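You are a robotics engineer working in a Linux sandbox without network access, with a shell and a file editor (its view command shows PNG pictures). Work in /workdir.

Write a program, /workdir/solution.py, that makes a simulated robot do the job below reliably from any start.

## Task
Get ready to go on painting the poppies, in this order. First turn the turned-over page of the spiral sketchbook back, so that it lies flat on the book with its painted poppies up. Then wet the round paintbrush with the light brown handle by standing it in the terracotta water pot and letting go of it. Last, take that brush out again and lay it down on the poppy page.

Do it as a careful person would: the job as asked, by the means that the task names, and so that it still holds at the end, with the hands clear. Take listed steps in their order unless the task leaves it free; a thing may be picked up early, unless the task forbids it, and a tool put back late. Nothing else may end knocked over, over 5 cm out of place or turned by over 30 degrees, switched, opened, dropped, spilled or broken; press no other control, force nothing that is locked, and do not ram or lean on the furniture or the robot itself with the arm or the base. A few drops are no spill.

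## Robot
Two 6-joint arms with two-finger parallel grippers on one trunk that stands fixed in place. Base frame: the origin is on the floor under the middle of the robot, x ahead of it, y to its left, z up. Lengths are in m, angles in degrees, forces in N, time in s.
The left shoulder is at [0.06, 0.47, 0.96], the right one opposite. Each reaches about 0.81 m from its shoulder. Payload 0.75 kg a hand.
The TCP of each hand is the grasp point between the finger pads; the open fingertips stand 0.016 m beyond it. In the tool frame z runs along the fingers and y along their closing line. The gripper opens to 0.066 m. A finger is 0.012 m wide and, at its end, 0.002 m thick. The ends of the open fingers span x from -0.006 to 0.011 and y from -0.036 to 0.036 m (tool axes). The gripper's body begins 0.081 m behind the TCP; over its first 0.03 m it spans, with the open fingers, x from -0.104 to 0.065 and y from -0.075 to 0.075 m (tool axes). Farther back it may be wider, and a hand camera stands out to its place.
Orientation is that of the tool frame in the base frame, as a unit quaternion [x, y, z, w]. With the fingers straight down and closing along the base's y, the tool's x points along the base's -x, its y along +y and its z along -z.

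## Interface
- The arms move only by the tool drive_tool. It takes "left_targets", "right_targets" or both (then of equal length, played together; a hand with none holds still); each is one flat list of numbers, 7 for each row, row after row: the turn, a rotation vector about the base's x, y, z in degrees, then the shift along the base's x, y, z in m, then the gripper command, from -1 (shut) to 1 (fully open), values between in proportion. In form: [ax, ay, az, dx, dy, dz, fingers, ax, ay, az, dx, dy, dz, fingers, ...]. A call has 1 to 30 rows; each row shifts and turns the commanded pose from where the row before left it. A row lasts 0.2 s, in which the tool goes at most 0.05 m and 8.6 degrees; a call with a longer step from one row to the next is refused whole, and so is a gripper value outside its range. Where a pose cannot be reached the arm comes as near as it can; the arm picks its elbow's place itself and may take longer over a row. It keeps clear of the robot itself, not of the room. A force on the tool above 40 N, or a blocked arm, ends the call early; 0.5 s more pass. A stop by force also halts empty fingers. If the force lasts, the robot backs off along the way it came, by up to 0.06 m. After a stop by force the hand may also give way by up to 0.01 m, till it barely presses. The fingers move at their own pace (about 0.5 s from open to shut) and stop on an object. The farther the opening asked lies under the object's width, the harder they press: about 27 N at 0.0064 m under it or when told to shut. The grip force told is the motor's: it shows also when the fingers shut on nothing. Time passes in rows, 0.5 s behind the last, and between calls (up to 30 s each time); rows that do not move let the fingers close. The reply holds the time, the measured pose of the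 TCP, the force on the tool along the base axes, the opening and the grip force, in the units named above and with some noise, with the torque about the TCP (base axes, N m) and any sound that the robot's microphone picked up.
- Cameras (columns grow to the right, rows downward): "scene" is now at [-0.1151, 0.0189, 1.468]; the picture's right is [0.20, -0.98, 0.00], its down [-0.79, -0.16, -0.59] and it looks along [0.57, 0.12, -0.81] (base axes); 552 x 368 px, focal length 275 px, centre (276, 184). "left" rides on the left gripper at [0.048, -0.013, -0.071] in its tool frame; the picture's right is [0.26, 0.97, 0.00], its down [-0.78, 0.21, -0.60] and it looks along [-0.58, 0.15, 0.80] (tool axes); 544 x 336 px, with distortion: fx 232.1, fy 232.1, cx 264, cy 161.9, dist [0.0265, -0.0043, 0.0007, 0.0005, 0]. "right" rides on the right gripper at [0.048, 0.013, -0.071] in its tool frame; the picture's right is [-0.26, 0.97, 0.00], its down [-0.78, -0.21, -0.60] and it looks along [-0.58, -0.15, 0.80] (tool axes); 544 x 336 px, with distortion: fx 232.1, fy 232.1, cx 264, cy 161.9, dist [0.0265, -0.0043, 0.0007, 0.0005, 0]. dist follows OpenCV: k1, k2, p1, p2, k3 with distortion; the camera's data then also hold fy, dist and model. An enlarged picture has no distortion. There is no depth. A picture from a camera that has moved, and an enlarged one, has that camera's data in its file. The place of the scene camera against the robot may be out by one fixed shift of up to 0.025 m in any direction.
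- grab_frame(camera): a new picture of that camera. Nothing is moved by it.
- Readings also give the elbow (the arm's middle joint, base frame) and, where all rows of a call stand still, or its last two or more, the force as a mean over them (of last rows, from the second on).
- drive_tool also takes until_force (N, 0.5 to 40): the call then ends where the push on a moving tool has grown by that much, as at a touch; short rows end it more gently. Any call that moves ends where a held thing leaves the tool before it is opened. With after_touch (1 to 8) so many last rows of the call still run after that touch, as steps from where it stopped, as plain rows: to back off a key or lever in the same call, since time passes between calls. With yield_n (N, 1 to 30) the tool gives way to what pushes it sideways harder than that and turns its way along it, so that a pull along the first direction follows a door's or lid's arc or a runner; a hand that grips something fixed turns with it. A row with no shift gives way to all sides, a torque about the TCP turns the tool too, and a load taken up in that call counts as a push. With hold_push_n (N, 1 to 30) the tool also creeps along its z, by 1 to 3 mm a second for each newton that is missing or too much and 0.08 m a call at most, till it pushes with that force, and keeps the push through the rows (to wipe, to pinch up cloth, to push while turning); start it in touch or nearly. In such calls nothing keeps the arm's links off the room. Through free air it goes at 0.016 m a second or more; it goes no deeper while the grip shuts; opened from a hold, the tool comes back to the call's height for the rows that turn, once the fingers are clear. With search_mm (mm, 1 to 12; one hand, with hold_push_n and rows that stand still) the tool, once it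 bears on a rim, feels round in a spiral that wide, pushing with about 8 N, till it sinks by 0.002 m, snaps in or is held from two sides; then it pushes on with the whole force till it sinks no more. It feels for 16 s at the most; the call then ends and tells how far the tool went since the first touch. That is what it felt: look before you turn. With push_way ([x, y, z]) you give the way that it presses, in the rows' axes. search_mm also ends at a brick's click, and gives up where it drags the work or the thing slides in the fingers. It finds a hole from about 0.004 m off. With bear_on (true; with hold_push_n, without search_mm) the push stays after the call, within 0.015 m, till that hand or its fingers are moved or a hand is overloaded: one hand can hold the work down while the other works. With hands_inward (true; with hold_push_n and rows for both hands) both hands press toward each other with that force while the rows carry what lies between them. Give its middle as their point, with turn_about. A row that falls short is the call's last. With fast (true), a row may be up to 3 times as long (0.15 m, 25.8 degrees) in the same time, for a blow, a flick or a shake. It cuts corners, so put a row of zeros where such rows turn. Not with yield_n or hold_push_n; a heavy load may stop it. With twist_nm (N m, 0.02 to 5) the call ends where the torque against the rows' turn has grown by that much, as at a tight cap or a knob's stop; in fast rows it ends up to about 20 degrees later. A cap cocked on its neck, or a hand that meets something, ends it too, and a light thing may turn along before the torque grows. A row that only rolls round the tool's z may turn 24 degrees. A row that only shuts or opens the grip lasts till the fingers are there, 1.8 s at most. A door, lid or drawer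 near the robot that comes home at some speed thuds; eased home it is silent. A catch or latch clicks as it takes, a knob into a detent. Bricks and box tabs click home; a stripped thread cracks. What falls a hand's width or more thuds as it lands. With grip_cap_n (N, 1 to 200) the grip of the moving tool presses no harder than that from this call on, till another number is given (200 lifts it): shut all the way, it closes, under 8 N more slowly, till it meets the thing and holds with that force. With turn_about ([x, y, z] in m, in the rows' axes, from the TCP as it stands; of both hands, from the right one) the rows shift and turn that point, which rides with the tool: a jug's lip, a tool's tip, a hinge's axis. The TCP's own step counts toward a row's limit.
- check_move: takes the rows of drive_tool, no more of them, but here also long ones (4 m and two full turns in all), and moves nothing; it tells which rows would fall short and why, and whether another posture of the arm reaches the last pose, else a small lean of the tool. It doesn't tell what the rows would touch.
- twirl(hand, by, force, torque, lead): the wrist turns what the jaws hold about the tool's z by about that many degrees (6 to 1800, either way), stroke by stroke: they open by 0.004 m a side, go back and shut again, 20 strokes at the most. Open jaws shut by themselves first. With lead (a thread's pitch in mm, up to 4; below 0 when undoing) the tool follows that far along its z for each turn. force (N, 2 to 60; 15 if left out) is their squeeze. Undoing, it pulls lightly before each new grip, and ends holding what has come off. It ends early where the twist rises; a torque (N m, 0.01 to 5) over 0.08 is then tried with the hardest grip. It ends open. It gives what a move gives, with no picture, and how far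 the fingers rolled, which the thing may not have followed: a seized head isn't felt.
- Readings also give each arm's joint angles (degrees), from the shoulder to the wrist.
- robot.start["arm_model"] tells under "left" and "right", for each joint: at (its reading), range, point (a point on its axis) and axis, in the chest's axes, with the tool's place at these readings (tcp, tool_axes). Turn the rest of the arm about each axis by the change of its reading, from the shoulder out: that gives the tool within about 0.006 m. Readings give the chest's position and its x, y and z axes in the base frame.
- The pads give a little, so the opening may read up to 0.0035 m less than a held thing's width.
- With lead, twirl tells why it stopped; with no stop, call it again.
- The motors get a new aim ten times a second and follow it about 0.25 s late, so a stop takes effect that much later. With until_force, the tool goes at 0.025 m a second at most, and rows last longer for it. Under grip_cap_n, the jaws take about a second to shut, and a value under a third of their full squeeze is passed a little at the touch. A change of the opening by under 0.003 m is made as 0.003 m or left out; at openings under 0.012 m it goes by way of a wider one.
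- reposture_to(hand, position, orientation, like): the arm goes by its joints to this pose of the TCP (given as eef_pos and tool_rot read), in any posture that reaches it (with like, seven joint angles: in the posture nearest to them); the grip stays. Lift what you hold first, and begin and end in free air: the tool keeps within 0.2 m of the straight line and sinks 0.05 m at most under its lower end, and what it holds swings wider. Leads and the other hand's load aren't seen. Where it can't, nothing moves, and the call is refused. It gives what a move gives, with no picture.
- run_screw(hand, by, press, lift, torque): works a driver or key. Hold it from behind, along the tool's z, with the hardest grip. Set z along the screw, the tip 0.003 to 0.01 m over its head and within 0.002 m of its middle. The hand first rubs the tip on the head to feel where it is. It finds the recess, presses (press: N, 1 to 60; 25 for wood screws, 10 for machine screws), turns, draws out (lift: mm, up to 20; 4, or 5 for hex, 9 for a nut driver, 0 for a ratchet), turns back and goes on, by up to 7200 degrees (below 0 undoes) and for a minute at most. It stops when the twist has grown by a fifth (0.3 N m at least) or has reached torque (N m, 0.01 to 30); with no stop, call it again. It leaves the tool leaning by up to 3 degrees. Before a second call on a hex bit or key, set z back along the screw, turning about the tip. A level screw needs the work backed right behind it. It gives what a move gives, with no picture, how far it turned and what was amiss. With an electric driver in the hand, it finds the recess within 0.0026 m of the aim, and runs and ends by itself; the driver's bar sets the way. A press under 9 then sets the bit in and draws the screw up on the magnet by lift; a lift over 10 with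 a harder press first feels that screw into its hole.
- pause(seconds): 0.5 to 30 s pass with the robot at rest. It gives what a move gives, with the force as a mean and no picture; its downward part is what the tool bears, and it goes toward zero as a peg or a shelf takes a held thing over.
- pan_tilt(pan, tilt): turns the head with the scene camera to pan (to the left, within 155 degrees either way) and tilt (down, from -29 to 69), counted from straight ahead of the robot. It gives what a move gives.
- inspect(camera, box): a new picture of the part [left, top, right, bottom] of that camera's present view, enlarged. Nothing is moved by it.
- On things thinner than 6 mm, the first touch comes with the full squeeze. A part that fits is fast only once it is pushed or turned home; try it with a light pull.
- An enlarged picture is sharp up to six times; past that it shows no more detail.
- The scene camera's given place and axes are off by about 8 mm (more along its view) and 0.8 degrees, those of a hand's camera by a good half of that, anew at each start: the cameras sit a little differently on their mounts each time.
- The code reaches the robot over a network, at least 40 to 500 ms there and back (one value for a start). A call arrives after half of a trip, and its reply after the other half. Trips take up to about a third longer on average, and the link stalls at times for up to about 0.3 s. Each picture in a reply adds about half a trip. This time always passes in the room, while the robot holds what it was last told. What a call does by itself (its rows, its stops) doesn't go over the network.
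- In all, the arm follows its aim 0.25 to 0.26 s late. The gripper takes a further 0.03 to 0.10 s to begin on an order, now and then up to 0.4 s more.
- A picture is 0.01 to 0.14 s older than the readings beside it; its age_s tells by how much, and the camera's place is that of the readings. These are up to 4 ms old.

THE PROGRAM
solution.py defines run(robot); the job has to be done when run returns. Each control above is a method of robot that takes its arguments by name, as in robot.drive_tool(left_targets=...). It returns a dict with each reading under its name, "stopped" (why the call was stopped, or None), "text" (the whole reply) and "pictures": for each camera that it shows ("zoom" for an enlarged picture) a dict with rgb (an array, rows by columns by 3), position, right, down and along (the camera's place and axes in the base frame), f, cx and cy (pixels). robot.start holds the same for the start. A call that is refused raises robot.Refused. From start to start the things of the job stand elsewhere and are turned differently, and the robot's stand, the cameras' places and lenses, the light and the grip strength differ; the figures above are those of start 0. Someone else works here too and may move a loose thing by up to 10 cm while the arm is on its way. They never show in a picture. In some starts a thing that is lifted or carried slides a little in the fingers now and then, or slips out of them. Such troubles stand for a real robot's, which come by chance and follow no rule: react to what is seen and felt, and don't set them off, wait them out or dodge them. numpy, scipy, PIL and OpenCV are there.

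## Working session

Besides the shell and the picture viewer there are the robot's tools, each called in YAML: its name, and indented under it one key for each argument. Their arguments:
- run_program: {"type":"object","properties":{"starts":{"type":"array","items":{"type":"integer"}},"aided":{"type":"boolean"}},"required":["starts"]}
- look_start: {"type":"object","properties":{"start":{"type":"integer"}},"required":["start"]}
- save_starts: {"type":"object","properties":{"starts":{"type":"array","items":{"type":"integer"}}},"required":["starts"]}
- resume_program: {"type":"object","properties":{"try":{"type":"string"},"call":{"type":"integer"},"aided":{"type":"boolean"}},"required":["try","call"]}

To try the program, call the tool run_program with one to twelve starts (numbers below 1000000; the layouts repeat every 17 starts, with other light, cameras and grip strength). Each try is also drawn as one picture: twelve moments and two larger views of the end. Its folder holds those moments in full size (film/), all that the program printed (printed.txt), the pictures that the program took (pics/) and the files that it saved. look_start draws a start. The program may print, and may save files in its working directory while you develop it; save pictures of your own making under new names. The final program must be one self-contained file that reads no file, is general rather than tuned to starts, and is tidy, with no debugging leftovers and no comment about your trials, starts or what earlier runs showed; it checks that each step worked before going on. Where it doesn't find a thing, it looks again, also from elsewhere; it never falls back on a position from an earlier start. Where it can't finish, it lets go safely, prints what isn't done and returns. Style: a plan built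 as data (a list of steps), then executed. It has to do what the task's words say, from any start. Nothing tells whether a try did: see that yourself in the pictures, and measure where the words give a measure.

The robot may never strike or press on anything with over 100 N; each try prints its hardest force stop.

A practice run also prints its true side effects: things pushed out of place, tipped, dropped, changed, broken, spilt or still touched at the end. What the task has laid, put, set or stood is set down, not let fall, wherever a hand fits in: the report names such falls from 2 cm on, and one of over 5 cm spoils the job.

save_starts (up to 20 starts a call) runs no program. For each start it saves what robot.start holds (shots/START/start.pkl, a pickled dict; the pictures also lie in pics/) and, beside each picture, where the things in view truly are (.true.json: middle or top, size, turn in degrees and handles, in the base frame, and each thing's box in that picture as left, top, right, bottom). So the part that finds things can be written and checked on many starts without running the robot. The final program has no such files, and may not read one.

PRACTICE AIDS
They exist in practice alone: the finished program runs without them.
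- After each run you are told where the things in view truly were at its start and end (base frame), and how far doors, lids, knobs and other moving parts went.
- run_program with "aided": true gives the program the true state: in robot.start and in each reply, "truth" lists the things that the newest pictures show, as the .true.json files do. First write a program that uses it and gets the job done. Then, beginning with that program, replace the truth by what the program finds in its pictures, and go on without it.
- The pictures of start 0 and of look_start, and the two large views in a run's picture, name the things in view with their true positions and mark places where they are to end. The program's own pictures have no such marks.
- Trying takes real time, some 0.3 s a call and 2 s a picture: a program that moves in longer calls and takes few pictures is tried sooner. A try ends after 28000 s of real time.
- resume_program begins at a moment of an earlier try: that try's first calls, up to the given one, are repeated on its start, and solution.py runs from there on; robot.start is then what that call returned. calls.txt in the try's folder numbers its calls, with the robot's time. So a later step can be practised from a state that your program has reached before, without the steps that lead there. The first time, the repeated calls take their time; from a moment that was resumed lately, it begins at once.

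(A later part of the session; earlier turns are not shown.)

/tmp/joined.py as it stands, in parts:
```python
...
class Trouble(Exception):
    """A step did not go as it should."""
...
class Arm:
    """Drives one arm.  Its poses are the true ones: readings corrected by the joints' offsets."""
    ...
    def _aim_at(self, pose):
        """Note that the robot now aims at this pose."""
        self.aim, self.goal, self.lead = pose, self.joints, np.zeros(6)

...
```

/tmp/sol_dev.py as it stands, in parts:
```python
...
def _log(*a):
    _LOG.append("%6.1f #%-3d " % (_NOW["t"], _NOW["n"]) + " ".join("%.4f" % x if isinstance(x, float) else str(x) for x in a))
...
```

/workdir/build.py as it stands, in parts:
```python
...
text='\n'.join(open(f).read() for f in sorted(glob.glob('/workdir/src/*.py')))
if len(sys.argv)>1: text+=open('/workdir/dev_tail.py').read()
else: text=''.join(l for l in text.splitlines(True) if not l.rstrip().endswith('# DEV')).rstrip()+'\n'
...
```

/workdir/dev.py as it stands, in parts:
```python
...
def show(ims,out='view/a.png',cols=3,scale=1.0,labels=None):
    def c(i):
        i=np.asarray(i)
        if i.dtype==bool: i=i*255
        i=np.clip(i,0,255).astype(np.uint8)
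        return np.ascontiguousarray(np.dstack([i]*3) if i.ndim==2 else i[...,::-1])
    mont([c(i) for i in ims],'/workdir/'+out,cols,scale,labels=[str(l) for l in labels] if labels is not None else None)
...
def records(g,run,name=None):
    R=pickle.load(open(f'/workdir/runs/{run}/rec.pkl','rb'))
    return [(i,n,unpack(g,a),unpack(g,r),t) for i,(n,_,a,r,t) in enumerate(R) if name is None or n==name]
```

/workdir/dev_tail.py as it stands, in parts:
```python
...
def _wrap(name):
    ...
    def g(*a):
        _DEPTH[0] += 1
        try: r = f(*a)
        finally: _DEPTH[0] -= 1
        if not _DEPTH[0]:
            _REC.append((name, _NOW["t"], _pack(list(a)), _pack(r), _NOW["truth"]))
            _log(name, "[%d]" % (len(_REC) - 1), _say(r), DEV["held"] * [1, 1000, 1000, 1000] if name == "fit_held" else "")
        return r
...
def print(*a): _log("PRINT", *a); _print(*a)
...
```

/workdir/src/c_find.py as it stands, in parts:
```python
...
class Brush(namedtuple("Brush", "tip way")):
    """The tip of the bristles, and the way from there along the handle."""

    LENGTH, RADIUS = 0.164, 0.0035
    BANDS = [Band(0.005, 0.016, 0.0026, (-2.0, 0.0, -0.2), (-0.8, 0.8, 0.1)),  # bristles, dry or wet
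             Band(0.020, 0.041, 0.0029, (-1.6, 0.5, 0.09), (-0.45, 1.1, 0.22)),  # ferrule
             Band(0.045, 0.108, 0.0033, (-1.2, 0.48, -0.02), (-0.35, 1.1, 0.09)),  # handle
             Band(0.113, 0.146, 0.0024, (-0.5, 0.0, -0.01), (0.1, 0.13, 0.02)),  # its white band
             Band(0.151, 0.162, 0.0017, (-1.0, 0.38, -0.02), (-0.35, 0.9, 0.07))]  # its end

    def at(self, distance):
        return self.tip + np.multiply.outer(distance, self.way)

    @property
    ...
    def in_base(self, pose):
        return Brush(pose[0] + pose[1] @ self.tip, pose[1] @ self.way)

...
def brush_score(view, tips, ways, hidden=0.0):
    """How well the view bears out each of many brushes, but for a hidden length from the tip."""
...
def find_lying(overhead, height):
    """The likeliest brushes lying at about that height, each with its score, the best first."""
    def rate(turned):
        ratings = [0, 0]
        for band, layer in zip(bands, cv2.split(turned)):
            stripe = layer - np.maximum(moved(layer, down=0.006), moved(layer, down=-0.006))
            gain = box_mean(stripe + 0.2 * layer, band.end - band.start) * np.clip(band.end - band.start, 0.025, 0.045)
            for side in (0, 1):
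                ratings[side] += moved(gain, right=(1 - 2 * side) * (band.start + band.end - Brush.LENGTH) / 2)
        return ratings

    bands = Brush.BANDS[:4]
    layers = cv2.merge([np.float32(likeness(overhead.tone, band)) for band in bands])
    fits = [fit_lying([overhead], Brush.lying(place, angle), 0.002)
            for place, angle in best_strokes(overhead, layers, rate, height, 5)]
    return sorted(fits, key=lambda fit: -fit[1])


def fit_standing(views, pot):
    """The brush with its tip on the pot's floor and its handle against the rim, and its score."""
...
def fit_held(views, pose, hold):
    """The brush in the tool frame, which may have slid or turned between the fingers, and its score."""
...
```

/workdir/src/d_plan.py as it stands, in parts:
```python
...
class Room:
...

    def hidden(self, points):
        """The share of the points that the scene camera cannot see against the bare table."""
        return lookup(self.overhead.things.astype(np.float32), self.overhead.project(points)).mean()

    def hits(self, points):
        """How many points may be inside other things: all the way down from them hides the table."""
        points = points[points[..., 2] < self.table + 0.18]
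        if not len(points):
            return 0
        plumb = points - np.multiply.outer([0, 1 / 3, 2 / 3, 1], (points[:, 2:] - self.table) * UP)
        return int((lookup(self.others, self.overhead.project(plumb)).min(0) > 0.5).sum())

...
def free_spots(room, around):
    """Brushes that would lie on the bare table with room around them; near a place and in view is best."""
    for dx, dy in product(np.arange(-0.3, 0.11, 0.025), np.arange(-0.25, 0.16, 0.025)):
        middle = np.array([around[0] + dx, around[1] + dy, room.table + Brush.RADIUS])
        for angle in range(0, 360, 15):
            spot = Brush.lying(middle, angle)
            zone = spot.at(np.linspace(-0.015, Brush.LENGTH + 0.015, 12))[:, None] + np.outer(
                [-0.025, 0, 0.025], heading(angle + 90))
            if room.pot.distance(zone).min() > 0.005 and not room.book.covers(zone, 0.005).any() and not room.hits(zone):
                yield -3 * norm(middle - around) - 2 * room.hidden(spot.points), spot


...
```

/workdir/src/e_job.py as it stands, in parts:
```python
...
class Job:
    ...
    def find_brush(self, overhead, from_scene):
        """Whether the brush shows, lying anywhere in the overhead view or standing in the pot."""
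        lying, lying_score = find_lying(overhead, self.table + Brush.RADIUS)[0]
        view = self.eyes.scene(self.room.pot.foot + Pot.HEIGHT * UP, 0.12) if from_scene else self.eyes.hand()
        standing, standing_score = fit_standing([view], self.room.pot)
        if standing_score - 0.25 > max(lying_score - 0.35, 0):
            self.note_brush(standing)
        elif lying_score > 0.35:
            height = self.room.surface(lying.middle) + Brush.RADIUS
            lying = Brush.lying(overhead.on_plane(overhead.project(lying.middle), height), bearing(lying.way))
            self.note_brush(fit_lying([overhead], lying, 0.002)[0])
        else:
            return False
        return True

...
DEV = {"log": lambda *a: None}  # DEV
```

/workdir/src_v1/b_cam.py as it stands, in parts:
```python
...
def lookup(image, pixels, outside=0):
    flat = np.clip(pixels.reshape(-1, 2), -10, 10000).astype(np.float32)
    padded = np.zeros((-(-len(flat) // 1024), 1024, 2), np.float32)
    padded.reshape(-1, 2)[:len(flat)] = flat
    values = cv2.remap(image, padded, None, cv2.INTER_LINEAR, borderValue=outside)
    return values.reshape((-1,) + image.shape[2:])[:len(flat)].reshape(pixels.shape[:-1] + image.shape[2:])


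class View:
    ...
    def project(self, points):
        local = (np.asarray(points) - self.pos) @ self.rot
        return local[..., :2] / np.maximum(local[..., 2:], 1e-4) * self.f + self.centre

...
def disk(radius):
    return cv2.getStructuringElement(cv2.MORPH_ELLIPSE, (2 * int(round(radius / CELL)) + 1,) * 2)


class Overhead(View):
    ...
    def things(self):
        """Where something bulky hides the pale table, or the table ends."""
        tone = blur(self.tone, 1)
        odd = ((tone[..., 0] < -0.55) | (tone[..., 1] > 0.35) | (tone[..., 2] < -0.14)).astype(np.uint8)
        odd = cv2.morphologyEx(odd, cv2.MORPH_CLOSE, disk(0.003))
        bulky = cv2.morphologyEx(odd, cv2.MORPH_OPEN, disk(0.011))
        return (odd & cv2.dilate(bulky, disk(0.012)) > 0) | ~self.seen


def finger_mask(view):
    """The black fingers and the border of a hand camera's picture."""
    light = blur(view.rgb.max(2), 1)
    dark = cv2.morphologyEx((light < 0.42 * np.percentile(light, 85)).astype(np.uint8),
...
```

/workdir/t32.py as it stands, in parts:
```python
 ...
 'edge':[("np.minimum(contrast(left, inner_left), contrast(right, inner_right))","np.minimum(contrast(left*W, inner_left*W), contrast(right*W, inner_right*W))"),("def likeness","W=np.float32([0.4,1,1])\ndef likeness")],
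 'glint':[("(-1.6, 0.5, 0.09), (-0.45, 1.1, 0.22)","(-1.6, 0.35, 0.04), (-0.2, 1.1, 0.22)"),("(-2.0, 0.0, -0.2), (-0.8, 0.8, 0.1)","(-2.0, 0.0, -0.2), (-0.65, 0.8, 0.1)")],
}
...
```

```bash
cd /workdir && python3 - <<'EOF'
p='src/c_find.py'; s=open(p).read()
s=s.replace("(-1.6, 0.5, 0.09), (-0.45, 1.1, 0.22)),  # ferrule","(-1.6, 0.35, 0.04), (-0.2, 1.1, 0.22)),  # ferrule, dull or glinting")
s=s.replace("(-2.0, 0.0, -0.2), (-0.8, 0.8, 0.1)","(-2.0, 0.0, -0.2), (-0.65, 0.8, 0.1)")
s=s.replace('''    """The likeliest brushes lying at about that height, each with its score, the best first."""''','''    """The likeliest brush lying at about that height, and its score; edges of bulky things count less."""''')
s=s.replace('''    return sorted(fits, key=lambda fit: -fit[1])


def fit_standing''','''    fits = [(brush, score * (1 - overhead.hidden(brush.points) / 2)) for brush, score in fits]
    DEV["rivals"] = sorted((round(f[1], 3) for f in fits), reverse=True)[1:3]  # DEV
    return max(fits, key=lambda fit: fit[1])


def fit_standing''')
open(p,'w').write(s)
p='src/b_cam.py'; s=open(p).read()
s=s.replace('''        return (odd & cv2.dilate(bulky, disk(0.012)) > 0) | ~self.seen
''','''        return (odd & cv2.dilate(bulky, disk(0.012)) > 0) | ~self.seen

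    def hidden(self, points):
        """The share of the points that do not show against the bare table."""
        return lookup(self.things.astype(np.float32), self.project(points), 1).mean()
''')
open(p,'w').write(s)
p='src/d_plan.py'; s=open(p).read()
a=s.index('    def hidden'); b=s.index('    def hits')
s=s[:a]+s[b:]
s=s.replace('room.hidden(','room.overhead.hidden(')
open(p,'w').write(s)
p='src/e_job.py'; s=open(p).read()
s=s.replace("find_lying(overhead, self.table + Brush.RADIUS)[0]","find_lying(overhead, self.table + Brush.RADIUS)")
open(p,'w').write(s)
p='dev_tail.py'; s=open(p).read()
s=s.replace('''if name == "fit_held" else "")''','''if name == "fit_held" else "rivals %s" % [float(x) for x in DEV["rivals"]] if name == "find_lying" else "")''')
open(p,'w').write(s)
EOF
cat > t33.py <<'EOF'
from t24 import *
ims=[];lab=[]
for run in ('019_start107','019_start116','019_start117'):
    R=records(globals(),run,'fit_held')
    for i,n,a,r,t in (R[1],R[-2],R[-1])[1 if run!='019_start117' else 0:]:
        views,pose,hold=a; b=hold.in_base(pose)
        print(run,i,'fit %.2f'%r[1],['%.2f'%brush_score(v,b.tip[None],b.way[None])[0] for v in views], 'new %.2f'%fit_held(*a)[1],DEV['held']*[1,1000,1000,1000])
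        v=views[0]; im=v.rgb.copy()
        for p in v.project(b.at(np.array([0,.018,.043,.11,.135]))): cv2.circle(im,(int(p[0]),int(p[1])),2,(0,255,0),-1)
        ims.append(im); lab.append(f'{run[-3:]} {i}')
show(ims,cols=3,labels=lab,scale=0.85)
EOF
python3 t33.py
```

```text
019_start107 32 fit 0.19 ['0.11', '0.01'] new 0.19 [-19.62  -0.02   1.54  -0.95]
019_start107 37 fit 0.22 ['0.12', '-0.02'] new 0.22 [22.13 -1.01  1.77  0.21]
019_start116 31 fit 0.64 ['0.09', '0.12'] new 0.64 [-3.32  0.85 -1.16 -0.66]
019_start116 32 fit 0.02 ['0.10', '-0.15'] new 0.02 [-3.03  1.25 -0.89 -2.27]
019_start117 23 fit 0.09 ['0.12', '-0.07'] new 0.09 [ 5.11  0.83  3.17 -0.59]
019_start117 31 fit 0.67 ['0.12', '0.47'] new 0.67 [-0.04 -0.73  1.61 -1.73]
019_start117 32 fit 0.18 ['0.07', '0.00'] new 0.18 [-7.13 -0.01 -0.43  0.41]
```

View /workdir/view/a.png

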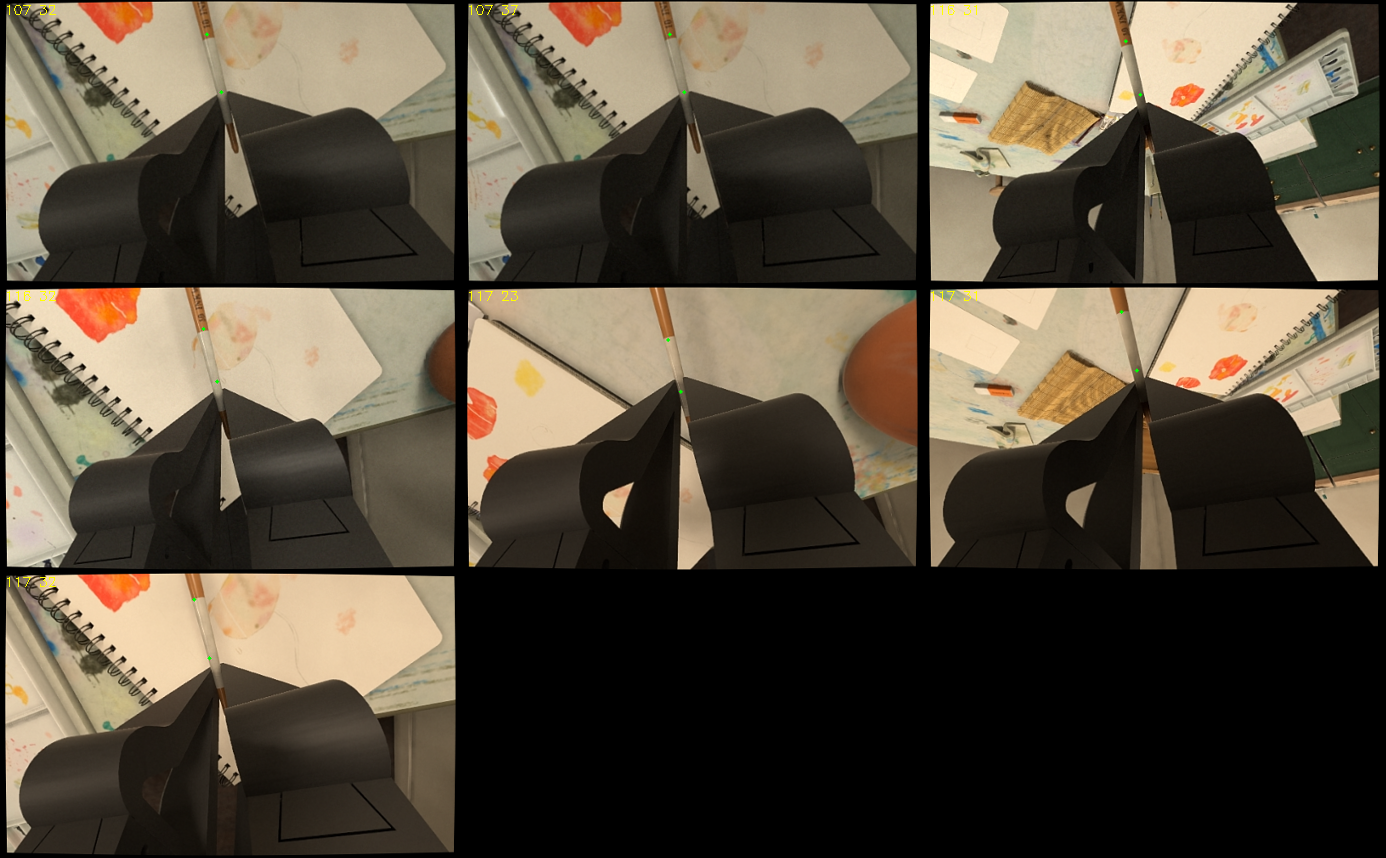

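```bash
cd /workdir && cat build.py && cat > dev_inject.py <<'EOF'

# ---------------------------------------------------------------- practice only: let the brush fall once
_INJ = {"step": None, "done": False, "kind": None}
_KINDS = KINDS
_log1 = DEV["log"]
def _log2(*a):
    if a and a[0] == "==": _INJ["step"] = a[1]
    _log1(*a)
DEV["log"] = _log2
_play2 = Arm._play
def _play3(self, aims, *a, **k):
    aims = list(aims)
    if _INJ["kind"] is None:
        _INJ["kind"] = _KINDS[int(abs(self.robot.start["right_eef_pos"][0]) * 1e4 + abs(self.robot.start["left_eef_pos"][1]) * 1e4) % len(_KINDS)]
        _log("PRINT inject", _INJ["kind"])
    word, least, share = _INJ["kind"]
    if not _INJ["done"] and self.side == "right" and word in (_INJ["step"] or "") and 0.0008 < self.width < 0.012 and len(aims) >= least:
        _INJ["done"] = True
        _play2(self, aims[:max(1, int(len(aims) * share))], still=0)
        self.grip = -0.5; _play2(self, [], still=3); self.grip = -1.0; _play2(self, [], still=3)
        self._aim_at(self.reading)
        raise Trouble("injected drop")
    return _play2(self, aims, *a, **k)
Arm._play = _play3
EOF
python3 - <<'EOF'
s=open('/workdir/build.py').read()
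print(s)
EOF
```

```text
"""python3 build.py [dev]: joins src/ into solution.py."""
import sys,glob
text='\n'.join(open(f).read() for f in sorted(glob.glob('/workdir/src/*.py')))
if len(sys.argv)>1: text+=open('/workdir/dev_tail.py').read()
else: text=''.join(l for l in text.splitlines(True) if not l.rstrip().endswith('# DEV')).rstrip()+'\n'
compile(text,'solution.py','exec'); open('/workdir/solution.py','w').write(text); print(len(text.splitlines()),'lines')
"""python3 build.py [dev]: joins src/ into solution.py."""
import sys,glob
text='\n'.join(open(f).read() for f in sorted(glob.glob('/workdir/src/*.py')))
if len(sys.argv)>1: text+=open('/workdir/dev_tail.py').read()
else: text=''.join(l for l in text.splitlines(True) if not l.rstrip().endswith('# DEV')).rstrip()+'\n'
compile(text,'solution.py','exec'); open('/workdir/solution.py','w').write(text); print(len(text.splitlines()),'lines')
```

```bash
cd /workdir && python3 - <<'EOF'
s=open('build.py').read()
s=s.replace("else: text=","if len(sys.argv)>2: text+=open('/workdir/dev_inject.py').read().replace('= KINDS','= '+sys.argv[2])\nif len(sys.argv)<2: text=")
open('build.py','w').write(s)
EOF
python3 build.py dev '[("ready",12,0.5),("stand the brush",8,0.6),("stand the brush",8,1.0),("out again",9,1.0),("on the poppy",8,0.45),("on the poppy",8,0.65),("on the poppy",8,1.0)]'
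```

```text
1674 lines
```

run_program:
  starts: [200,201,202,203,204,205,206,207]
  aided: true

```text
start 200: the program ran to its end; ended at 348 s after 213 calls; force stops 0; side effects: none; picture: runs/020_start200/film.png
truly, at the start (base frame, m): poppy page middle [0.437, 0.155, 0.811], turned to 152.0 degrees (shut 0.0, open 160.0); round paintbrush middle [0.602, -0.24, 0.753], turned -90.0 degrees; terracotta water pot middle [0.547, -0.335, 0.795], turned -146.0 degrees; sketchbook middle [0.534, -0.022, 0.761], turned -61.0 degrees; palette lid middle [0.466, 0.262, 0.754], turned -84.0 degrees; paint palette middle [0.467, 0.267, 0.765], turned -84.0 degrees
truly, at the end (base frame, m): poppy page middle [0.539, -0.036, 0.765], turned to -0.0 degrees (shut 0.0, open 160.0); round paintbrush middle [0.536, -0.032, 0.77], turned -90.0 degrees; terracotta water pot middle [0.547, -0.335, 0.795], turned -146.0 degrees; sketchbook middle [0.533, -0.025, 0.761], turned -61.0 degrees; dryer switch middle [0.536, -0.498, 0.795], slid to -0.0 (shut 0.0, open 0.012); pencil sketch middle [0.514, 0.541, 0.75], its own corners [[0.397, 0.68, 0.751], [0.422, 0.384, 0.75], [0.631, 0.402, 0.75], [0.606, 0.698, 0.75]], 100% lying open
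truly, parts that move: poppy page turns from 0 (shut) to 160 (open) degrees: 152 at the start, -0 to 152 on the way, -0 at the end; dryer switch slides from 0 (shut) to 12 (open) mm: -0 at the start, -0 to -0 on the way, -0 at the end; bamboo slats turns from 115 (shut) to 0 (open) degrees: 115.5 at the start, 115.5 to 115.5 on the way, 115.5 at the end; bamboo slats turns from 62 (shut) to 0 (open) degrees: 62.3 at the start, 62.3 to 62.3 on the way, 62.3 at the end; bamboo slats turns from 30 (shut) to 0 (open) degrees: 2.3 at the start, 2.3 to 2.3 on the way, 2.3 at the end; bamboo slats turns from 30 (shut) to 0 (open) degrees: 0 at the start, 0 to 0 on the way, 0 at the end; bamboo slats turns from 34 (shut) to 0 (open) degrees: 33.7 at the start, 33.7 to 33.7 on the way, 33.7 at the end; bamboo slats turns from 30 (shut) to 0 (open) degrees: -0 at the start, -0 to -0 on the way, -0 at the end
Could not take the brush out again: injected drop
Done: the page is turned back, and the wetted brush lies on it.

start 201: the program ran to its end; ended at 315 s after 216 calls; force stops 0; side effects: none; picture: runs/020_start201/film.png
truly, at the start (base frame, m): poppy page middle [0.437, 0.105, 0.811], turned to 152.0 degrees (shut 0.0, open 160.0); round paintbrush middle [0.602, -0.29, 0.753], turned -90.0 degrees; terracotta water pot middle [0.446, -0.34, 0.795], turned -166.0 degrees; sketchbook middle [0.534, -0.072, 0.761], turned -61.0 degrees; palette lid middle [0.466, 0.212, 0.754], turned -84.0 degrees; paint palette middle [0.467, 0.217, 0.765], turned -84.0 degrees
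truly, at the end (base frame, m): poppy page middle [0.541, -0.082, 0.765], turned to -0.0 degrees (shut 0.0, open 160.0); round paintbrush middle [0.539, -0.075, 0.77], turned 89.0 degrees; terracotta water pot middle [0.446, -0.34, 0.795], turned -166.0 degrees; sketchbook middle [0.535, -0.071, 0.761], turned -61.0 degrees; pencil sketch middle [0.514, 0.491, 0.75], its own corners [[0.397, 0.63, 0.751], [0.422, 0.334, 0.75], [0.631, 0.352, 0.75], [0.606, 0.648, 0.75]], 100% lying open; dryer switch middle [0.536, -0.548, 0.795], slid to -0.0 (shut 0.0, open 0.012)
truly, parts that move: poppy page turns from 0 (shut) to 160 (open) degrees: 152 at the start, -0 to 152 on the way, -0 at the end; dryer switch slides from 0 (shut) to 12 (open) mm: -0 at the start, -0 to -0 on the way, -0 at the end; bamboo slats turns from 115 (shut) to 0 (open) degrees: 115.5 at the start, 115.5 to 115.5 on the way, 115.5 at the end; bamboo slats turns from 62 (shut) to 0 (open) degrees: 62.3 at the start, 62.3 to 62.3 on the way, 62.3 at the end; bamboo slats turns from 30 (shut) to 0 (open) degrees: 2.3 at the start, 2.3 to 2.3 on the way, 2.3 at the end; bamboo slats turns from 34 (shut) to 0 (open) degrees: 33.7 at the start, 33.7 to 33.7 on the way, 33.7 at the end; bamboo slats turns from 30 (shut) to 0 (open) degrees: -0 at the start, -0 to -0 on the way, -0 at the end; bamboo slats turns from 30 (shut) to 0 (open) degrees: -0 at the start, -0 to -0 on the way, -0 at the end
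Could not lay the brush on the poppy page: injected drop
Done: the page is turned back, and the wetted brush lies on it.

start 202: the program ran to its end; ended at 302 s after 200 calls; force stops 8, the hardest at 40 N; side effects: brush is still touched; picture: runs/020_start202/film.png
truly, at the start (base frame, m): poppy page middle [0.437, 0.155, 0.811], turned to 152.0 degrees (shut 0.0, open 160.0); round paintbrush middle [0.602, -0.24, 0.753], turned -90.0 degrees; terracotta water pot middle [0.512, -0.333, 0.795], turned -44.0 degrees; sketchbook middle [0.534, -0.022, 0.761], turned -61.0 degrees; dryer switch middle [0.536, -0.498, 0.795], slid to -0.0 (shut 0.0, open 0.012); palette lid middle [0.466, 0.262, 0.754], turned -84.0 degrees; paint palette middle [0.467, 0.267, 0.765], turned -84.0 degrees; cordless hair dryer middle [0.536, -0.539, 0.779], turned -90.0 degrees
truly, at the end (base frame, m): poppy page middle [0.539, -0.033, 0.765], turned to -0.0 degrees (shut 0.0, open 160.0); round paintbrush middle [0.551, -0.585, 0.931], turned -88.0 degrees; terracotta water pot middle [0.512, -0.333, 0.795], turned -44.0 degrees; sketchbook middle [0.534, -0.022, 0.761], turned -61.0 degrees; cordless hair dryer middle [0.536, -0.539, 0.779], turned -90.0 degrees; sponge middle [0.735, -0.56, 0.766]; poppy study card middle [0.7, -0.33, 0.75], turned -86.0 degrees; measuring jug middle [0.9, -0.5, 0.822], turned -70.0 degrees; blank watercolour card middle [0.83, -0.34, 0.75], turned -93.0 degrees; pencil sketch middle [0.514, 0.541, 0.75], its own corners [[0.397, 0.68, 0.751], [0.422, 0.384, 0.75], [0.631, 0.402, 0.75], [0.606, 0.698, 0.75]], 100% lying open
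truly, parts that move: poppy page turns from 0 (shut) to 160 (open) degrees: 152 at the start, -0 to 152 on the way, -0 at the end; dryer switch slides from 0 (shut) to 12 (open) mm: -0 at the start, -0 to -0 on the way, -0 at the end; bamboo slats turns from 62 (shut) to 0 (open) degrees: 62.3 at the start, 62.3 to 62.3 on the way, 62.3 at the end; bamboo slats turns from 30 (shut) to 0 (open) degrees: 2.3 at the start, 2.3 to 2.3 on the way, 2.3 at the end; bamboo slats turns from 34 (shut) to 0 (open) degrees: 33.7 at the start, 33.7 to 33.7 on the way, 33.7 at the end; bamboo slats turns from 30 (shut) to 0 (open) degrees: -0 at the start, -0 to -0 on the way, -0 at the end; bamboo slats turns from -34 (shut) to 0 (open) degrees: -33.7 at the start, -33.7 to -33.7 on the way, -33.7 at the end; bamboo slats turns from 115 (shut) to 0 (open) degrees: 115.5 at the start, 115.5 to 115.5 on the way, 115.5 at the end
Could not lay the brush ready to be taken by its handle: things do not stay where they are
Could not lay the brush ready to be taken by its handle: the right arm did not get through: stopped in row 11 (right hand): the force on the tool passed its limit at 40 N (the readings are from after the stop); the commanded pose is now the measured one
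Could not lay the brush ready to be taken by its handle: the right arm did not get through: stopped in row 12 (right hand): the force on the tool passed its limit at 40 N (the readings are from after the stop); the commanded pose is now the measured one
Could not lay the brush ready to be taken by its handle: the right arm did not get through: stopped in row 12 (right hand): the force on the tool passed its limit at 40 N (the readings are from after the stop); the commanded pose is now the measured one
Could not lay the brush ready to be taken by its handle: the right arm did not get through: stopped in row 11 (right hand): the force on the tool passed its limit at 40 N (the readings are from after the stop); the commanded pose is now the measured one
Could not lay the brush ready to be taken by its handle: the right arm did not get through: stopped in row 12 (right hand): the force on the tool passed its limit at 40 N (the readings are from after the stop); the commanded pose is now the measured one
Could not lay the brush ready to be taken by its handle: the right arm did not get through: stopped in row 11 (right hand): the force on the tool passed its limit at 40 N (the readings are from after the stop); the commanded pose is now the measured one
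Could not lay the brush ready to be taken by its handle: the right arm did not get through: stopped in row 11 (right hand): the force on the tool passed its limit at 40 N (the readings are from after the stop); the commanded pose is now the measured one
Not done: lay the brush ready to be taken by its handle; take the brush by its handle; stand the brush in the pot and let go of it; take the brush out again; lay the brush on the poppy page
Could not get the hands clear: the right arm did not get through: stopped in row 10 (right hand): the force on the tool passed its limit at 40 N (the readings are from after the stop); the commanded pose is now the measured one

start 203: the program ran to its end; ended at 316 s after 226 calls; force stops 0; side effects: none; picture: runs/020_start203/film.png
truly, at the start (base frame, m): poppy page middle [0.437, 0.105, 0.811], turned to 152.0 degrees (shut 0.0, open 160.0); round paintbrush middle [0.602, -0.29, 0.753], turned -90.0 degrees; terracotta water pot middle [0.549, -0.385, 0.795], turned -175.0 degrees; sketchbook middle [0.534, -0.072, 0.761], turned -61.0 degrees; palette lid middle [0.466, 0.212, 0.754], turned -84.0 degrees; paint palette middle [0.467, 0.217, 0.765], turned -84.0 degrees
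truly, at the end (base frame, m): poppy page middle [0.54, -0.083, 0.765], turned to -0.0 degrees (shut 0.0, open 160.0); round paintbrush middle [0.54, -0.082, 0.77], turned 90.0 degrees; terracotta water pot middle [0.549, -0.385, 0.795], turned -175.0 degrees; sketchbook middle [0.534, -0.072, 0.761], turned -61.0 degrees; pencil sketch middle [0.514, 0.491, 0.75], its own corners [[0.397, 0.63, 0.751], [0.422, 0.334, 0.75], [0.631, 0.352, 0.75], [0.606, 0.648, 0.75]], 100% lying open; dryer switch middle [0.536, -0.548, 0.795], slid to -0.0 (shut 0.0, open 0.012)
truly, parts that move: poppy page turns from 0 (shut) to 160 (open) degrees: 152 at the start, -0 to 152 on the way, -0 at the end; dryer switch slides from 0 (shut) to 12 (open) mm: -0 at the start, -0 to -0 on the way, -0 at the end; bamboo slats turns from 115 (shut) to 0 (open) degrees: 115.5 at the start, 115.5 to 115.5 on the way, 115.5 at the end; bamboo slats turns from 62 (shut) to 0 (open) degrees: 62.3 at the start, 62.3 to 62.3 on the way, 62.3 at the end; bamboo slats turns from 30 (shut) to 0 (open) degrees: 2.3 at the start, 2.3 to 2.3 on the way, 2.3 at the end; bamboo slats turns from 30 (shut) to 0 (open) degrees: 0 at the start, 0 to 0 on the way, 0 at the end; bamboo slats turns from 34 (shut) to 0 (open) degrees: 33.7 at the start, 33.7 to 33.7 on the way, 33.7 at the end; bamboo slats turns from 30 (shut) to 0 (open) degrees: -0 at the start, -0 to -0 on the way, -0 at the end
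Could not lay the brush on the poppy page: injected drop
Done: the page is turned back, and the wetted brush lies on it.

start 204: the program ran to its end; ended at 298 s after 199 calls; force stops 0; side effects: none; picture: runs/020_start204/film.png
truly, at the start (base frame, m): poppy page middle [0.387, 0.155, 0.811], turned to 152.0 degrees (shut 0.0, open 160.0); round paintbrush middle [0.552, -0.24, 0.753], turned -90.0 degrees; terracotta water pot middle [0.398, -0.291, 0.795], turned -100.0 degrees; sketchbook middle [0.484, -0.022, 0.761], turned -61.0 degrees; palette lid middle [0.416, 0.262, 0.754], turned -84.0 degrees; paint palette middle [0.417, 0.267, 0.765], turned -84.0 degrees
truly, at the end (base frame, m): poppy page middle [0.491, -0.029, 0.765], turned to -0.0 degrees (shut 0.0, open 160.0); round paintbrush middle [0.484, -0.028, 0.77], turned -91.0 degrees; terracotta water pot middle [0.398, -0.291, 0.795], turned -100.0 degrees; sketchbook middle [0.485, -0.018, 0.761], turned -62.0 degrees; dryer switch middle [0.486, -0.498, 0.795], slid to -0.0 (shut 0.0, open 0.012); pencil sketch middle [0.464, 0.541, 0.75], its own corners [[0.347, 0.68, 0.751], [0.372, 0.384, 0.75], [0.581, 0.402, 0.75], [0.556, 0.698, 0.75]], 100% lying open; paint palette middle [0.417, 0.267, 0.765], turned -84.0 degrees; cordless hair dryer middle [0.486, -0.539, 0.779], turned -90.0 degrees; palette lid middle [0.416, 0.262, 0.754], turned -84.0 degrees
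truly, parts that move: poppy page turns from 0 (shut) to 160 (open) degrees: 152 at the start, -0 to 152 on the way, -0 at the end; dryer switch slides from 0 (shut) to 12 (open) mm: -0 at the start, -0 to -0 on the way, -0 at the end; bamboo slats turns from 115 (shut) to 0 (open) degrees: 115.5 at the start, 115.5 to 115.5 on the way, 115.5 at the end; bamboo slats turns from 62 (shut) to 0 (open) degrees: 62.3 at the start, 62.3 to 62.3 on the way, 62.3 at the end; bamboo slats turns from 30 (shut) to 0 (open) degrees: 2.3 at the start, 2.3 to 2.3 on the way, 2.3 at the end; bamboo slats turns from 30 (shut) to 0 (open) degrees: 0 at the start, 0 to 0 on the way, 0 at the end; bamboo slats turns from 34 (shut) to 0 (open) degrees: 33.7 at the start, 33.7 to 33.7 on the way, 33.7 at the end; bamboo slats turns from 30 (shut) to 0 (open) degrees: -0 at the start, -0 to -0 on the way, -0 at the end
Could not take the brush out again: injected drop
Done: the page is turned back, and the wetted brush lies on it.

start 205: the program ran to its end; ended at 316 s after 214 calls; force stops 0; side effects: none; picture: runs/020_start205/film.png
truly, at the start (base frame, m): poppy page middle [0.437, 0.155, 0.811], turned to 152.0 degrees (shut 0.0, open 160.0); round paintbrush middle [0.602, -0.24, 0.753], turned -90.0 degrees; terracotta water pot middle [0.463, -0.344, 0.795], turned 72.0 degrees; sketchbook middle [0.534, -0.022, 0.761], turned -61.0 degrees; palette lid middle [0.466, 0.262, 0.754], turned -84.0 degrees; paint palette middle [0.467, 0.267, 0.765], turned -84.0 degrees
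truly, at the end (base frame, m): poppy page middle [0.539, -0.034, 0.765], turned to -0.0 degrees (shut 0.0, open 160.0); round paintbrush middle [0.538, -0.027, 0.77], turned 89.0 degrees; terracotta water pot middle [0.463, -0.344, 0.795], turned 72.0 degrees; sketchbook middle [0.533, -0.023, 0.761], turned -61.0 degrees; dryer switch middle [0.536, -0.498, 0.795], slid to -0.0 (shut 0.0, open 0.012); pencil sketch middle [0.514, 0.541, 0.75], its own corners [[0.397, 0.68, 0.751], [0.422, 0.384, 0.75], [0.631, 0.402, 0.75], [0.606, 0.698, 0.75]], 100% lying open; paint palette middle [0.467, 0.267, 0.765], turned -84.0 degrees
truly, parts that move: poppy page turns from 0 (shut) to 160 (open) degrees: 152 at the start, -0 to 152 on the way, -0 at the end; dryer switch slides from 0 (shut) to 12 (open) mm: -0 at the start, -0 to -0 on the way, -0 at the end; bamboo slats turns from 115 (shut) to 0 (open) degrees: 115.5 at the start, 115.5 to 115.5 on the way, 115.5 at the end; bamboo slats turns from 62 (shut) to 0 (open) degrees: 62.3 at the start, 62.3 to 62.3 on the way, 62.3 at the end; bamboo slats turns from 30 (shut) to 0 (open) degrees: 2.3 at the start, 2.3 to 2.3 on the way, 2.3 at the end; bamboo slats turns from 30 (shut) to 0 (open) degrees: 0 at the start, 0 to 0 on the way, 0 at the end; bamboo slats turns from 34 (shut) to 0 (open) degrees: 33.7 at the start, 33.7 to 33.7 on the way, 33.7 at the end; bamboo slats turns from 30 (shut) to 0 (open) degrees: -0 at the start, -0 to -0 on the way, -0 at the end
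Could not lay the brush on the poppy page: injected drop
Done: the page is turned back, and the wetted brush lies on it.

start 206: the program ran to its end; ended at 314 s after 187 calls; force stops 8, the hardest at 40 N; side effects: brush is still touched; picture: runs/020_start206/film.png
truly, at the start (base frame, m): poppy page middle [0.487, 0.105, 0.811], turned to 152.0 degrees (shut 0.0, open 160.0); round paintbrush middle [0.652, -0.29, 0.753], turned -90.0 degrees; terracotta water pot middle [0.565, -0.383, 0.795], turned -70.0 degrees; sketchbook middle [0.584, -0.072, 0.761], turned -61.0 degrees; palette lid middle [0.516, 0.212, 0.754], turned -84.0 degrees; paint palette middle [0.517, 0.217, 0.765], turned -84.0 degrees
truly, at the end (base frame, m): poppy page middle [0.589, -0.083, 0.765], turned to -0.0 degrees (shut 0.0, open 160.0); round paintbrush middle [0.41, -0.579, 0.946], turned 171.0 degrees; terracotta water pot middle [0.565, -0.383, 0.795], turned -70.0 degrees; sketchbook middle [0.584, -0.072, 0.761], turned -61.0 degrees; cordless hair dryer middle [0.586, -0.589, 0.779], turned -90.0 degrees; sponge middle [0.785, -0.61, 0.766]
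truly, parts that move: poppy page turns from 0 (shut) to 160 (open) degrees: 152 at the start, -0 to 152 on the way, -0 at the end; dryer switch slides from 0 (shut) to 12 (open) mm: -0 at the start, -0 to -0 on the way, -0 at the end; bamboo slats turns from 115 (shut) to 0 (open) degrees: 115.5 at the start, 115.5 to 115.5 on the way, 115.5 at the end; bamboo slats turns from 62 (shut) to 0 (open) degrees: 62.3 at the start, 62.3 to 62.3 on the way, 62.3 at the end; bamboo slats turns from 30 (shut) to 0 (open) degrees: 2.3 at the start, 2.3 to 2.3 on the way, 2.3 at the end; bamboo slats turns from 30 (shut) to 0 (open) degrees: 0 at the start, 0 to 0 on the way, 0 at the end; bamboo slats turns from 34 (shut) to 0 (open) degrees: 33.7 at the start, 33.7 to 33.7 on the way, 33.7 at the end; bamboo slats turns from 30 (shut) to 0 (open) degrees: -0 at the start, -0 to -0 on the way, -0 at the end
Could not lay the brush ready to be taken by its handle: the arm finds no way to lay the brush down
Could not lay the brush ready to be taken by its handle: the right arm did not get through: stopped in row 14 (right hand): the force on the tool passed its limit at 40 N (the readings are from after the stop); the commanded pose is now the measured one
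Could not lay the brush ready to be taken by its handle: the right arm did not get through: stopped in row 14 (right hand): the force on the tool passed its limit at 40 N (the readings are from after the stop); the commanded pose is now the measured one
Could not lay the brush ready to be taken by its handle: the right arm did not get through: stopped in row 14 (right hand): the force on the tool passed its limit at 40 N (the readings are from after the stop); the commanded pose is now the measured one
Could not lay the brush ready to be taken by its handle: the right arm did not get through: stopped in row 14 (right hand): the force on the tool passed its limit at 40 N (the readings are from after the stop); the commanded pose is now the measured one
Could not lay the brush ready to be taken by its handle: the right arm did not get through: stopped in row 14 (right hand): the force on the tool passed its limit at 40 N (the readings are from after the stop); the commanded pose is now the measured one
Could not lay the brush ready to be taken by its handle: the right arm did not get through: stopped in row 14 (right hand): the force on the tool passed its limit at 40 N (the readings are from after the stop); the commanded pose is now the measured one
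Could not lay the brush ready to be taken by its handle: the right arm did not get through: stopped in row 14 (right hand): the force on the tool passed its limit at 40 N (the readings are from after the stop); the commanded pose is now the measured one
Not done: lay the brush ready to be taken by its handle; take the brush by its handle; stand the brush in the pot and let go of it; take the brush out again; lay the brush on the poppy page
Could not get the hands clear: the right arm did not get through: stopped in row 20 (right hand): the force on the tool passed its limit at 40 N (the readings are from after the stop); the commanded pose is now the measured one

start 207: the program ran to its end; ended at 357 s after 216 calls; force stops 0; side effects: none; picture: runs/020_start207/film.png
truly, at the start (base frame, m): poppy page middle [0.487, 0.155, 0.811], turned to 152.0 degrees (shut 0.0, open 160.0); round paintbrush middle [0.652, -0.24, 0.753], turned -90.0 degrees; terracotta water pot middle [0.513, -0.347, 0.795], turned 43.0 degrees; sketchbook middle [0.584, -0.022, 0.761], turned -61.0 degrees; palette lid middle [0.516, 0.262, 0.754], turned -84.0 degrees; paint palette middle [0.517, 0.267, 0.765], turned -84.0 degrees
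truly, at the end (base frame, m): poppy page middle [0.59, -0.033, 0.765], turned to -0.0 degrees (shut 0.0, open 160.0); round paintbrush middle [0.595, -0.049, 0.77], turned -75.0 degrees; terracotta water pot middle [0.513, -0.347, 0.795], turned 43.0 degrees; sketchbook middle [0.584, -0.022, 0.761], turned -61.0 degrees
truly, parts that move: poppy page turns from 0 (shut) to 160 (open) degrees: 152 at the start, -0 to 152 on the way, -0 at the end; dryer switch slides from 0 (shut) to 12 (open) mm: -0 at the start, -0 to -0 on the way, -0 at the end; bamboo slats turns from 62 (shut) to 0 (open) degrees: 62.3 at the start, 62.3 to 62.3 on the way, 62.3 at the end; bamboo slats turns from 30 (shut) to 0 (open) degrees: 2.3 at the start, 2.3 to 2.3 on the way, 2.3 at the end; bamboo slats turns from 30 (shut) to 0 (open) degrees: 0 at the start, 0 to 0 on the way, 0 at the end; bamboo slats turns from 34 (shut) to 0 (open) degrees: 33.7 at the start, 33.7 to 33.7 on the way, 33.7 at the end; bamboo slats turns from 115 (shut) to 0 (open) degrees: 115.5 at the start, 115.5 to 115.5 on the way, 115.5 at the end; bamboo slats turns from 30 (shut) to 0 (open) degrees: -0 at the start, -0 to -0 on the way, -0 at the end
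Could not lay the brush on the poppy page: injected drop
Done: the page is turned back, and the wetted brush lies on it.
```

```bash
cd /workdir; for s in 202 206; do echo "--- $s"; sed -n '/== lay the brush ready/,$p' runs/020_start$s/log.txt | grep -v 'TEXT' | head -52 | cut -c1-165; done
```

```text
--- 202
 119.0 #64  == lay the brush ready to be taken by its handle
 128.2 #65    r open_to 66 -> 66.0
 133.8 #66    r settle miss [-0.6 -1.5 -1.7] turn 0.5 lead [ 0.1  1.1 -0.6 -0.2 -0.2  0.2] q [24. 52. 47. -4. 71. 24.]
 133.8 #67  find_pot [14] foot [ 505.5 -328.   750.6] [0.94, 0.17, 0.11] 
 133.8 #69  fit_lying [15] mid [ 594.9 -234.7  754.1] az 0.6 el 0.0 score 1.035 
 136.5 #70    r open_to 22 -> 22.1
 138.3 #71    r follow miss [ 0.1  0.9 -0.8] w 22.1 F [5.8 3.  5.3]
 139.1 #72    down 13.0000 [-1.  -1.3 12.1] F [-5.2 -1.   5. ]
 140.0 #73    down 8.0000 [-0.6 -1.3  8.4] F [2.9 2.1 4.4]
 140.8 #74    down 5.5000 [-0.8 -1.4  5.5] F [0.9 0.2 4.2]
 141.7 #75    down 3.0000 [-0.8 -1.3  3.3] F [1.1 0.9 4.3]
 142.5 #76    down 0.5000 [-1.3 -1.8 -0.4] F [-8.3 -1.9  5.5]
 143.3 #77    down -2.0000 [-1.3 -1.7 -0.5] F [-8.2 -3.7  9.6]
 144.2 #78    down -4.5000 [-1.2 -1.7 -0.5] F [-11.5  -5.1  10.7]
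 145.0 #79    rest [-1.2 -1.7 -0.6] F [-2.8 -1.3  9.9]
 146.2 #80      TRUTH round paintbrush [0.602, -0.241, 0.753] -90.0 90 
 146.2 #80    r open_to 0 -> 5.0
 148.7 #81      TRUTH round paintbrush [0.603, -0.241, 0.836] -90.0 91 
 148.7 #81    r follow miss [-0.1  1.2  2. ] w 5.0 F [-2.9 -1.2 -8.7]
 155.4 #82      TRUTH round paintbrush [0.635, -0.215, 0.892] 70.0 94 
 156.9 #83      TRUTH round paintbrush [0.626, -0.215, 0.828] 75.0 91 
 156.9 #83    r settle miss [-0.6  0.9 -2.5] turn 0.2 lead [-0.1  1.1 -0.6  0.2  0.2 -0.2] q [  18.   59.   38.   21.   78. -153.]
 156.9 #85  fit_held [16] mid [16.2 -1.4  9.4] az 180.0 el 10.6 score 0.454 [ 1.7 -1.2 -1.4 -1.4]
 156.9 #86  find_book [17] hinge [475.4  71.3 761.6] yaw -61.0 ang 0.0 [0.0, 0.84, 0.0, 0.84, 0.0, 0.0] 
 156.9 #87      TRUTH round paintbrush [0.626, -0.216, 0.828] 75.0 91 
 156.9 #87  find_pot [18] foot [ 505.5 -327.9  750.6] [0.94, 0.18, 0.11] 
 161.8 #88      TRUTH round paintbrush [0.624, -0.242, 0.821] 44.0 89 
 162.9 #89      TRUTH round paintbrush [0.626, -0.241, 0.826] 44.0 89 
 162.9 #89    r settle miss [-0.5 -0.1 -1.6] turn 0.2 lead [ 0.2  1.1 -0.6  0.2  0.2  0.3] q [  19.   57.   40.   14.   77. -120.]
 162.9 #91  fit_held [19] mid [17.2 -0.7  8.6] az 180.0 el 15.2 score 0.348 [4.5 1.1 0.4 0.7]
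 162.9 #92      TRUTH round paintbrush [0.626, -0.24, 0.826] 44.0 89 
 162.9 #92  find_book [20] hinge [475.5  71.3 761.6] yaw -61.0 ang 0.0 [0.0, 0.84, 0.46, 0.84, 0.0, 0.0] 
 162.9 #93  find_pot [21] foot [ 505.5 -328.   750.6] [0.94, 0.18, 0.12] 
 167.1 #94      TRUTH round paintbrush [0.649, -0.266, 0.823] 45.0 84 
 167.1 #94    r settle miss [2.  1.3 1.4] turn 0.2 lead [-0.1  1.1  0.6  0.2 -0.2 -0.2] q [  13.   56.   46.   24.   70. -132.]
 167.1 #96  fit_held [22] mid [19.1 -0.4 11.4] az 180.0 el 8.6 score 0.552 [-6.6  1.2  1.6  0.3]
 167.1 #97  find_book [23] hinge [475.6  71.3 761.6] yaw -61.0 ang 0.0 [0.0, 0.84, 0.46, 0.84, 0.0, 0.0] 
 167.1 #98  find_pot [24] foot [ 505.6 -328.   750.6] [0.94, 0.18, 0.11] 
 171.9 #99      TRUTH round paintbrush [0.627, -0.215, 0.829] 75.0 91 
 171.9 #99    r settle miss [-1.4  0.6 -3.5] turn 0.6 lead [ 0.1  1.1 -0.6 -0.2  0.2 -0.2] q [  18.   58.   40.   21.   77. -153.]
 171.9 #101 fit_held [25] mid [18.4 -1.7  8.6] az 180.0 el 11.0 score 0.443 [ 2.4 -0.3 -2.2 -1.3]
 171.9 #102 find_book [26] hinge [475.6  71.3 761.6] yaw -61.0 ang 0.0 [0.0, 0.84, 0.0, 0.84, 0.0, 0.84] 
 171.9 #103 find_pot [27] foot [ 505.6 -328.   750.6] [0.93, 0.18, 0.12] 
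 171.9 #103 PRINT Could not lay the brush ready to be taken by its handle: things do not stay where they are
 171.9 #103 == move the hands out of the view
 180.7 #104     TRUTH round paintbrush [0.504, -0.456, 0.955] -91.0 89 
 181.5 #105     TRUTH round paintbrush [0.504, -0.456, 0.954] -91.0 89 
 184.0 #107     TRUTH round paintbrush [0.503, -0.456, 0.954] -91.0 89 
 184.8 #108     TRUTH round paintbrush [0.503, -0.456, 0.952] -91.0 89 
 184.8 #108 == find the sketchbook, the pot and the brush
 186.5 #109     TRUTH round paintbrush [0.505, -0.453, 0.957] -90.0 89 
 186.5 #115 find_book [28] hinge [475.7  71.3 761.6] yaw -61.0 ang 0.0 [0.48, 0.84, 0.46, 0.84, 0.0, 0.0] 
--- 206
 125.0 #65  == lay the brush ready to be taken by its handle
 134.9 #66    r open_to 66 -> 65.9
 141.6 #68    r settle miss [-0.5 -1.5 -0.2] turn 0.4 lead [ 0.2  1.1  0.6  0.2 -0.5 -0.2] q [14. 58. 37.  8. 65. 15.]
 141.6 #69  find_pot [14] foot [ 564.8 -380.6  750.7] [0.95, 0.19, 0.12] 
 141.6 #71  fit_lying [15] mid [ 651.8 -287.5  754.2] az 0.3 el 0.0 score 0.959 
 144.5 #72    r open_to 22 -> 21.5
 146.4 #73    r follow miss [-1.1 -1.7 -2.9] w 21.5 F [7.  2.2 5.3]
 147.3 #74    down 13.0000 [ 1.1  1.8 15.3] F [5.3 2.1 4.6]
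 148.3 #75    down 8.0000 [0.2 1.7 9.7] F [7.4 1.8 4.6]
 149.2 #76    down 5.3499 [-0.9  1.3  5.5] F [-4.1 -1.2  5.3]
 150.1 #77    down 2.8499 [-1.   1.1  3. ] F [-9.9 -2.1  4.5]
 151.0 #78    down 0.3499 [-1.3  0.9  0.6] F [-25.2  -6.    6.9]
 152.0 #79    down -2.1501 [-0.2  1.5  0.5] F [-30.9  -7.1   8. ]
 152.9 #80    down -4.6501 [1.8 1.7 0.8] F [8.5 2.1 9.8]
 153.8 #81    rest [1.8 1.7 0.8] F [8.2 1.9 6.5]
 155.1 #82      TRUTH round paintbrush [0.652, -0.288, 0.753] -90.0 91 
 155.1 #82    r open_to 0 -> 4.1
 157.7 #83      TRUTH round paintbrush [0.649, -0.29, 0.837] -91.0 91 
 157.7 #83    r follow miss [0.4 0.8 1.3] w 4.1 F [-2.5 -1.1 -8.3]
 164.4 #84      TRUTH round paintbrush [0.569, -0.263, 0.88] 95.0 99 
 165.9 #85      TRUTH round paintbrush [0.548, -0.266, 0.823] 105.0 90 
 165.9 #85    r settle miss [3.7 0.5 0.7] turn 0.5 lead [ 0.1  1.1  0.6 -0.2  0.2 -0.2] q [  30.   54.   49.  -14.  100. -160.]
 165.9 #86      TRUTH round paintbrush [0.548, -0.266, 0.822] 105.0 90 
 165.9 #87      TRUTH round paintbrush [0.548, -0.266, 0.823] 105.0 90 
 165.9 #87  fit_held [16] mid [41.4  0.7 -3.5] az -180.0 el 27.8 score 0.316 [9.2 1.8 1.1 0.7]
 165.9 #88  find_book [17] hinge [533.7  18.8 761.7] yaw -61.2 ang 0.0 [0.49, 0.82, 0.0, 0.82, 0.0, 0.0] 
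 165.9 #89      TRUTH round paintbrush [0.549, -0.266, 0.823] 105.0 90 
 165.9 #89  find_pot [18] foot [ 562.5 -377.2  750.7] [0.76, 0.18, 0.11] 
 165.9 #89  PRINT Could not lay the brush ready to be taken by its handle: the arm finds no way to lay the brush down
 165.9 #89  == move the hands out of the view
 170.3 #90      TRUTH round paintbrush [0.55, -0.265, 0.912] 105.0 90 
 170.3 #90    r follow miss [-1.1 -0.8  1.1] w 4.1 F [-0.6 -0.5 -7.3]
 177.0 #91      TRUTH round paintbrush [0.478, -0.452, 0.961] -91.0 98 
 181.6 #95      TRUTH round paintbrush [0.478, -0.452, 0.959] -91.0 99 
 181.6 #95  == find the sketchbook, the pot and the brush
 183.3 #96      TRUTH round paintbrush [0.479, -0.452, 0.959] -90.0 98 
 183.3 #97      TRUTH round paintbrush [0.479, -0.452, 0.958] -90.0 98 
 183.3 #98      TRUTH round paintbrush [0.478, -0.452, 0.958] -90.0 98 
 183.3 #102 find_book [19] hinge [533.6  19.1 761.7] yaw -61.2 ang 0.0 [0.51, 0.82, 0.0, 0.82, 0.0, 0.0] 
 183.3 #102 find_pot [20] foot [ 564.6 -380.3  750.7] [0.94, 0.19, 0.94] 
 183.3 #102 == lay the brush ready to be taken by its handle
 191.3 #103     TRUTH round paintbrush [0.397, -0.622, 0.909] -85.0 76 
 191.3 #103     STOPPED stopped in row 14 (right hand): the force on the tool passed its limit at 40 N (the readings are from after the stop); the commanded pose is 
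 191.3 #103 PRINT Could not lay the brush ready to be taken by its handle: the right arm did not get through: stopped in row 14 (right hand): the force on the tool p
 191.3 #103 == move the hands out of the view
 193.3 #104     TRUTH round paintbrush [0.402, -0.623, 1.008] -85.0 75 
 193.3 #104   r follow miss [ -4.6   1.  -10.1] w 4.1 F [  1.    3.1 -10.8]
 196.2 #105     TRUTH round paintbrush [0.483, -0.456, 0.966] -90.0 98 
 198.8 #107     TRUTH round paintbrush [0.483, -0.456, 0.967] -90.0 97 
 199.8 #108     TRUTH round paintbrush [0.483, -0.455, 0.965] -90.0 98 
 199.8 #108 == find the sketchbook, the pot and the brush
 201.6 #109     TRUTH round paintbrush [0.478, -0.452, 0.959] -90.0 99 
```

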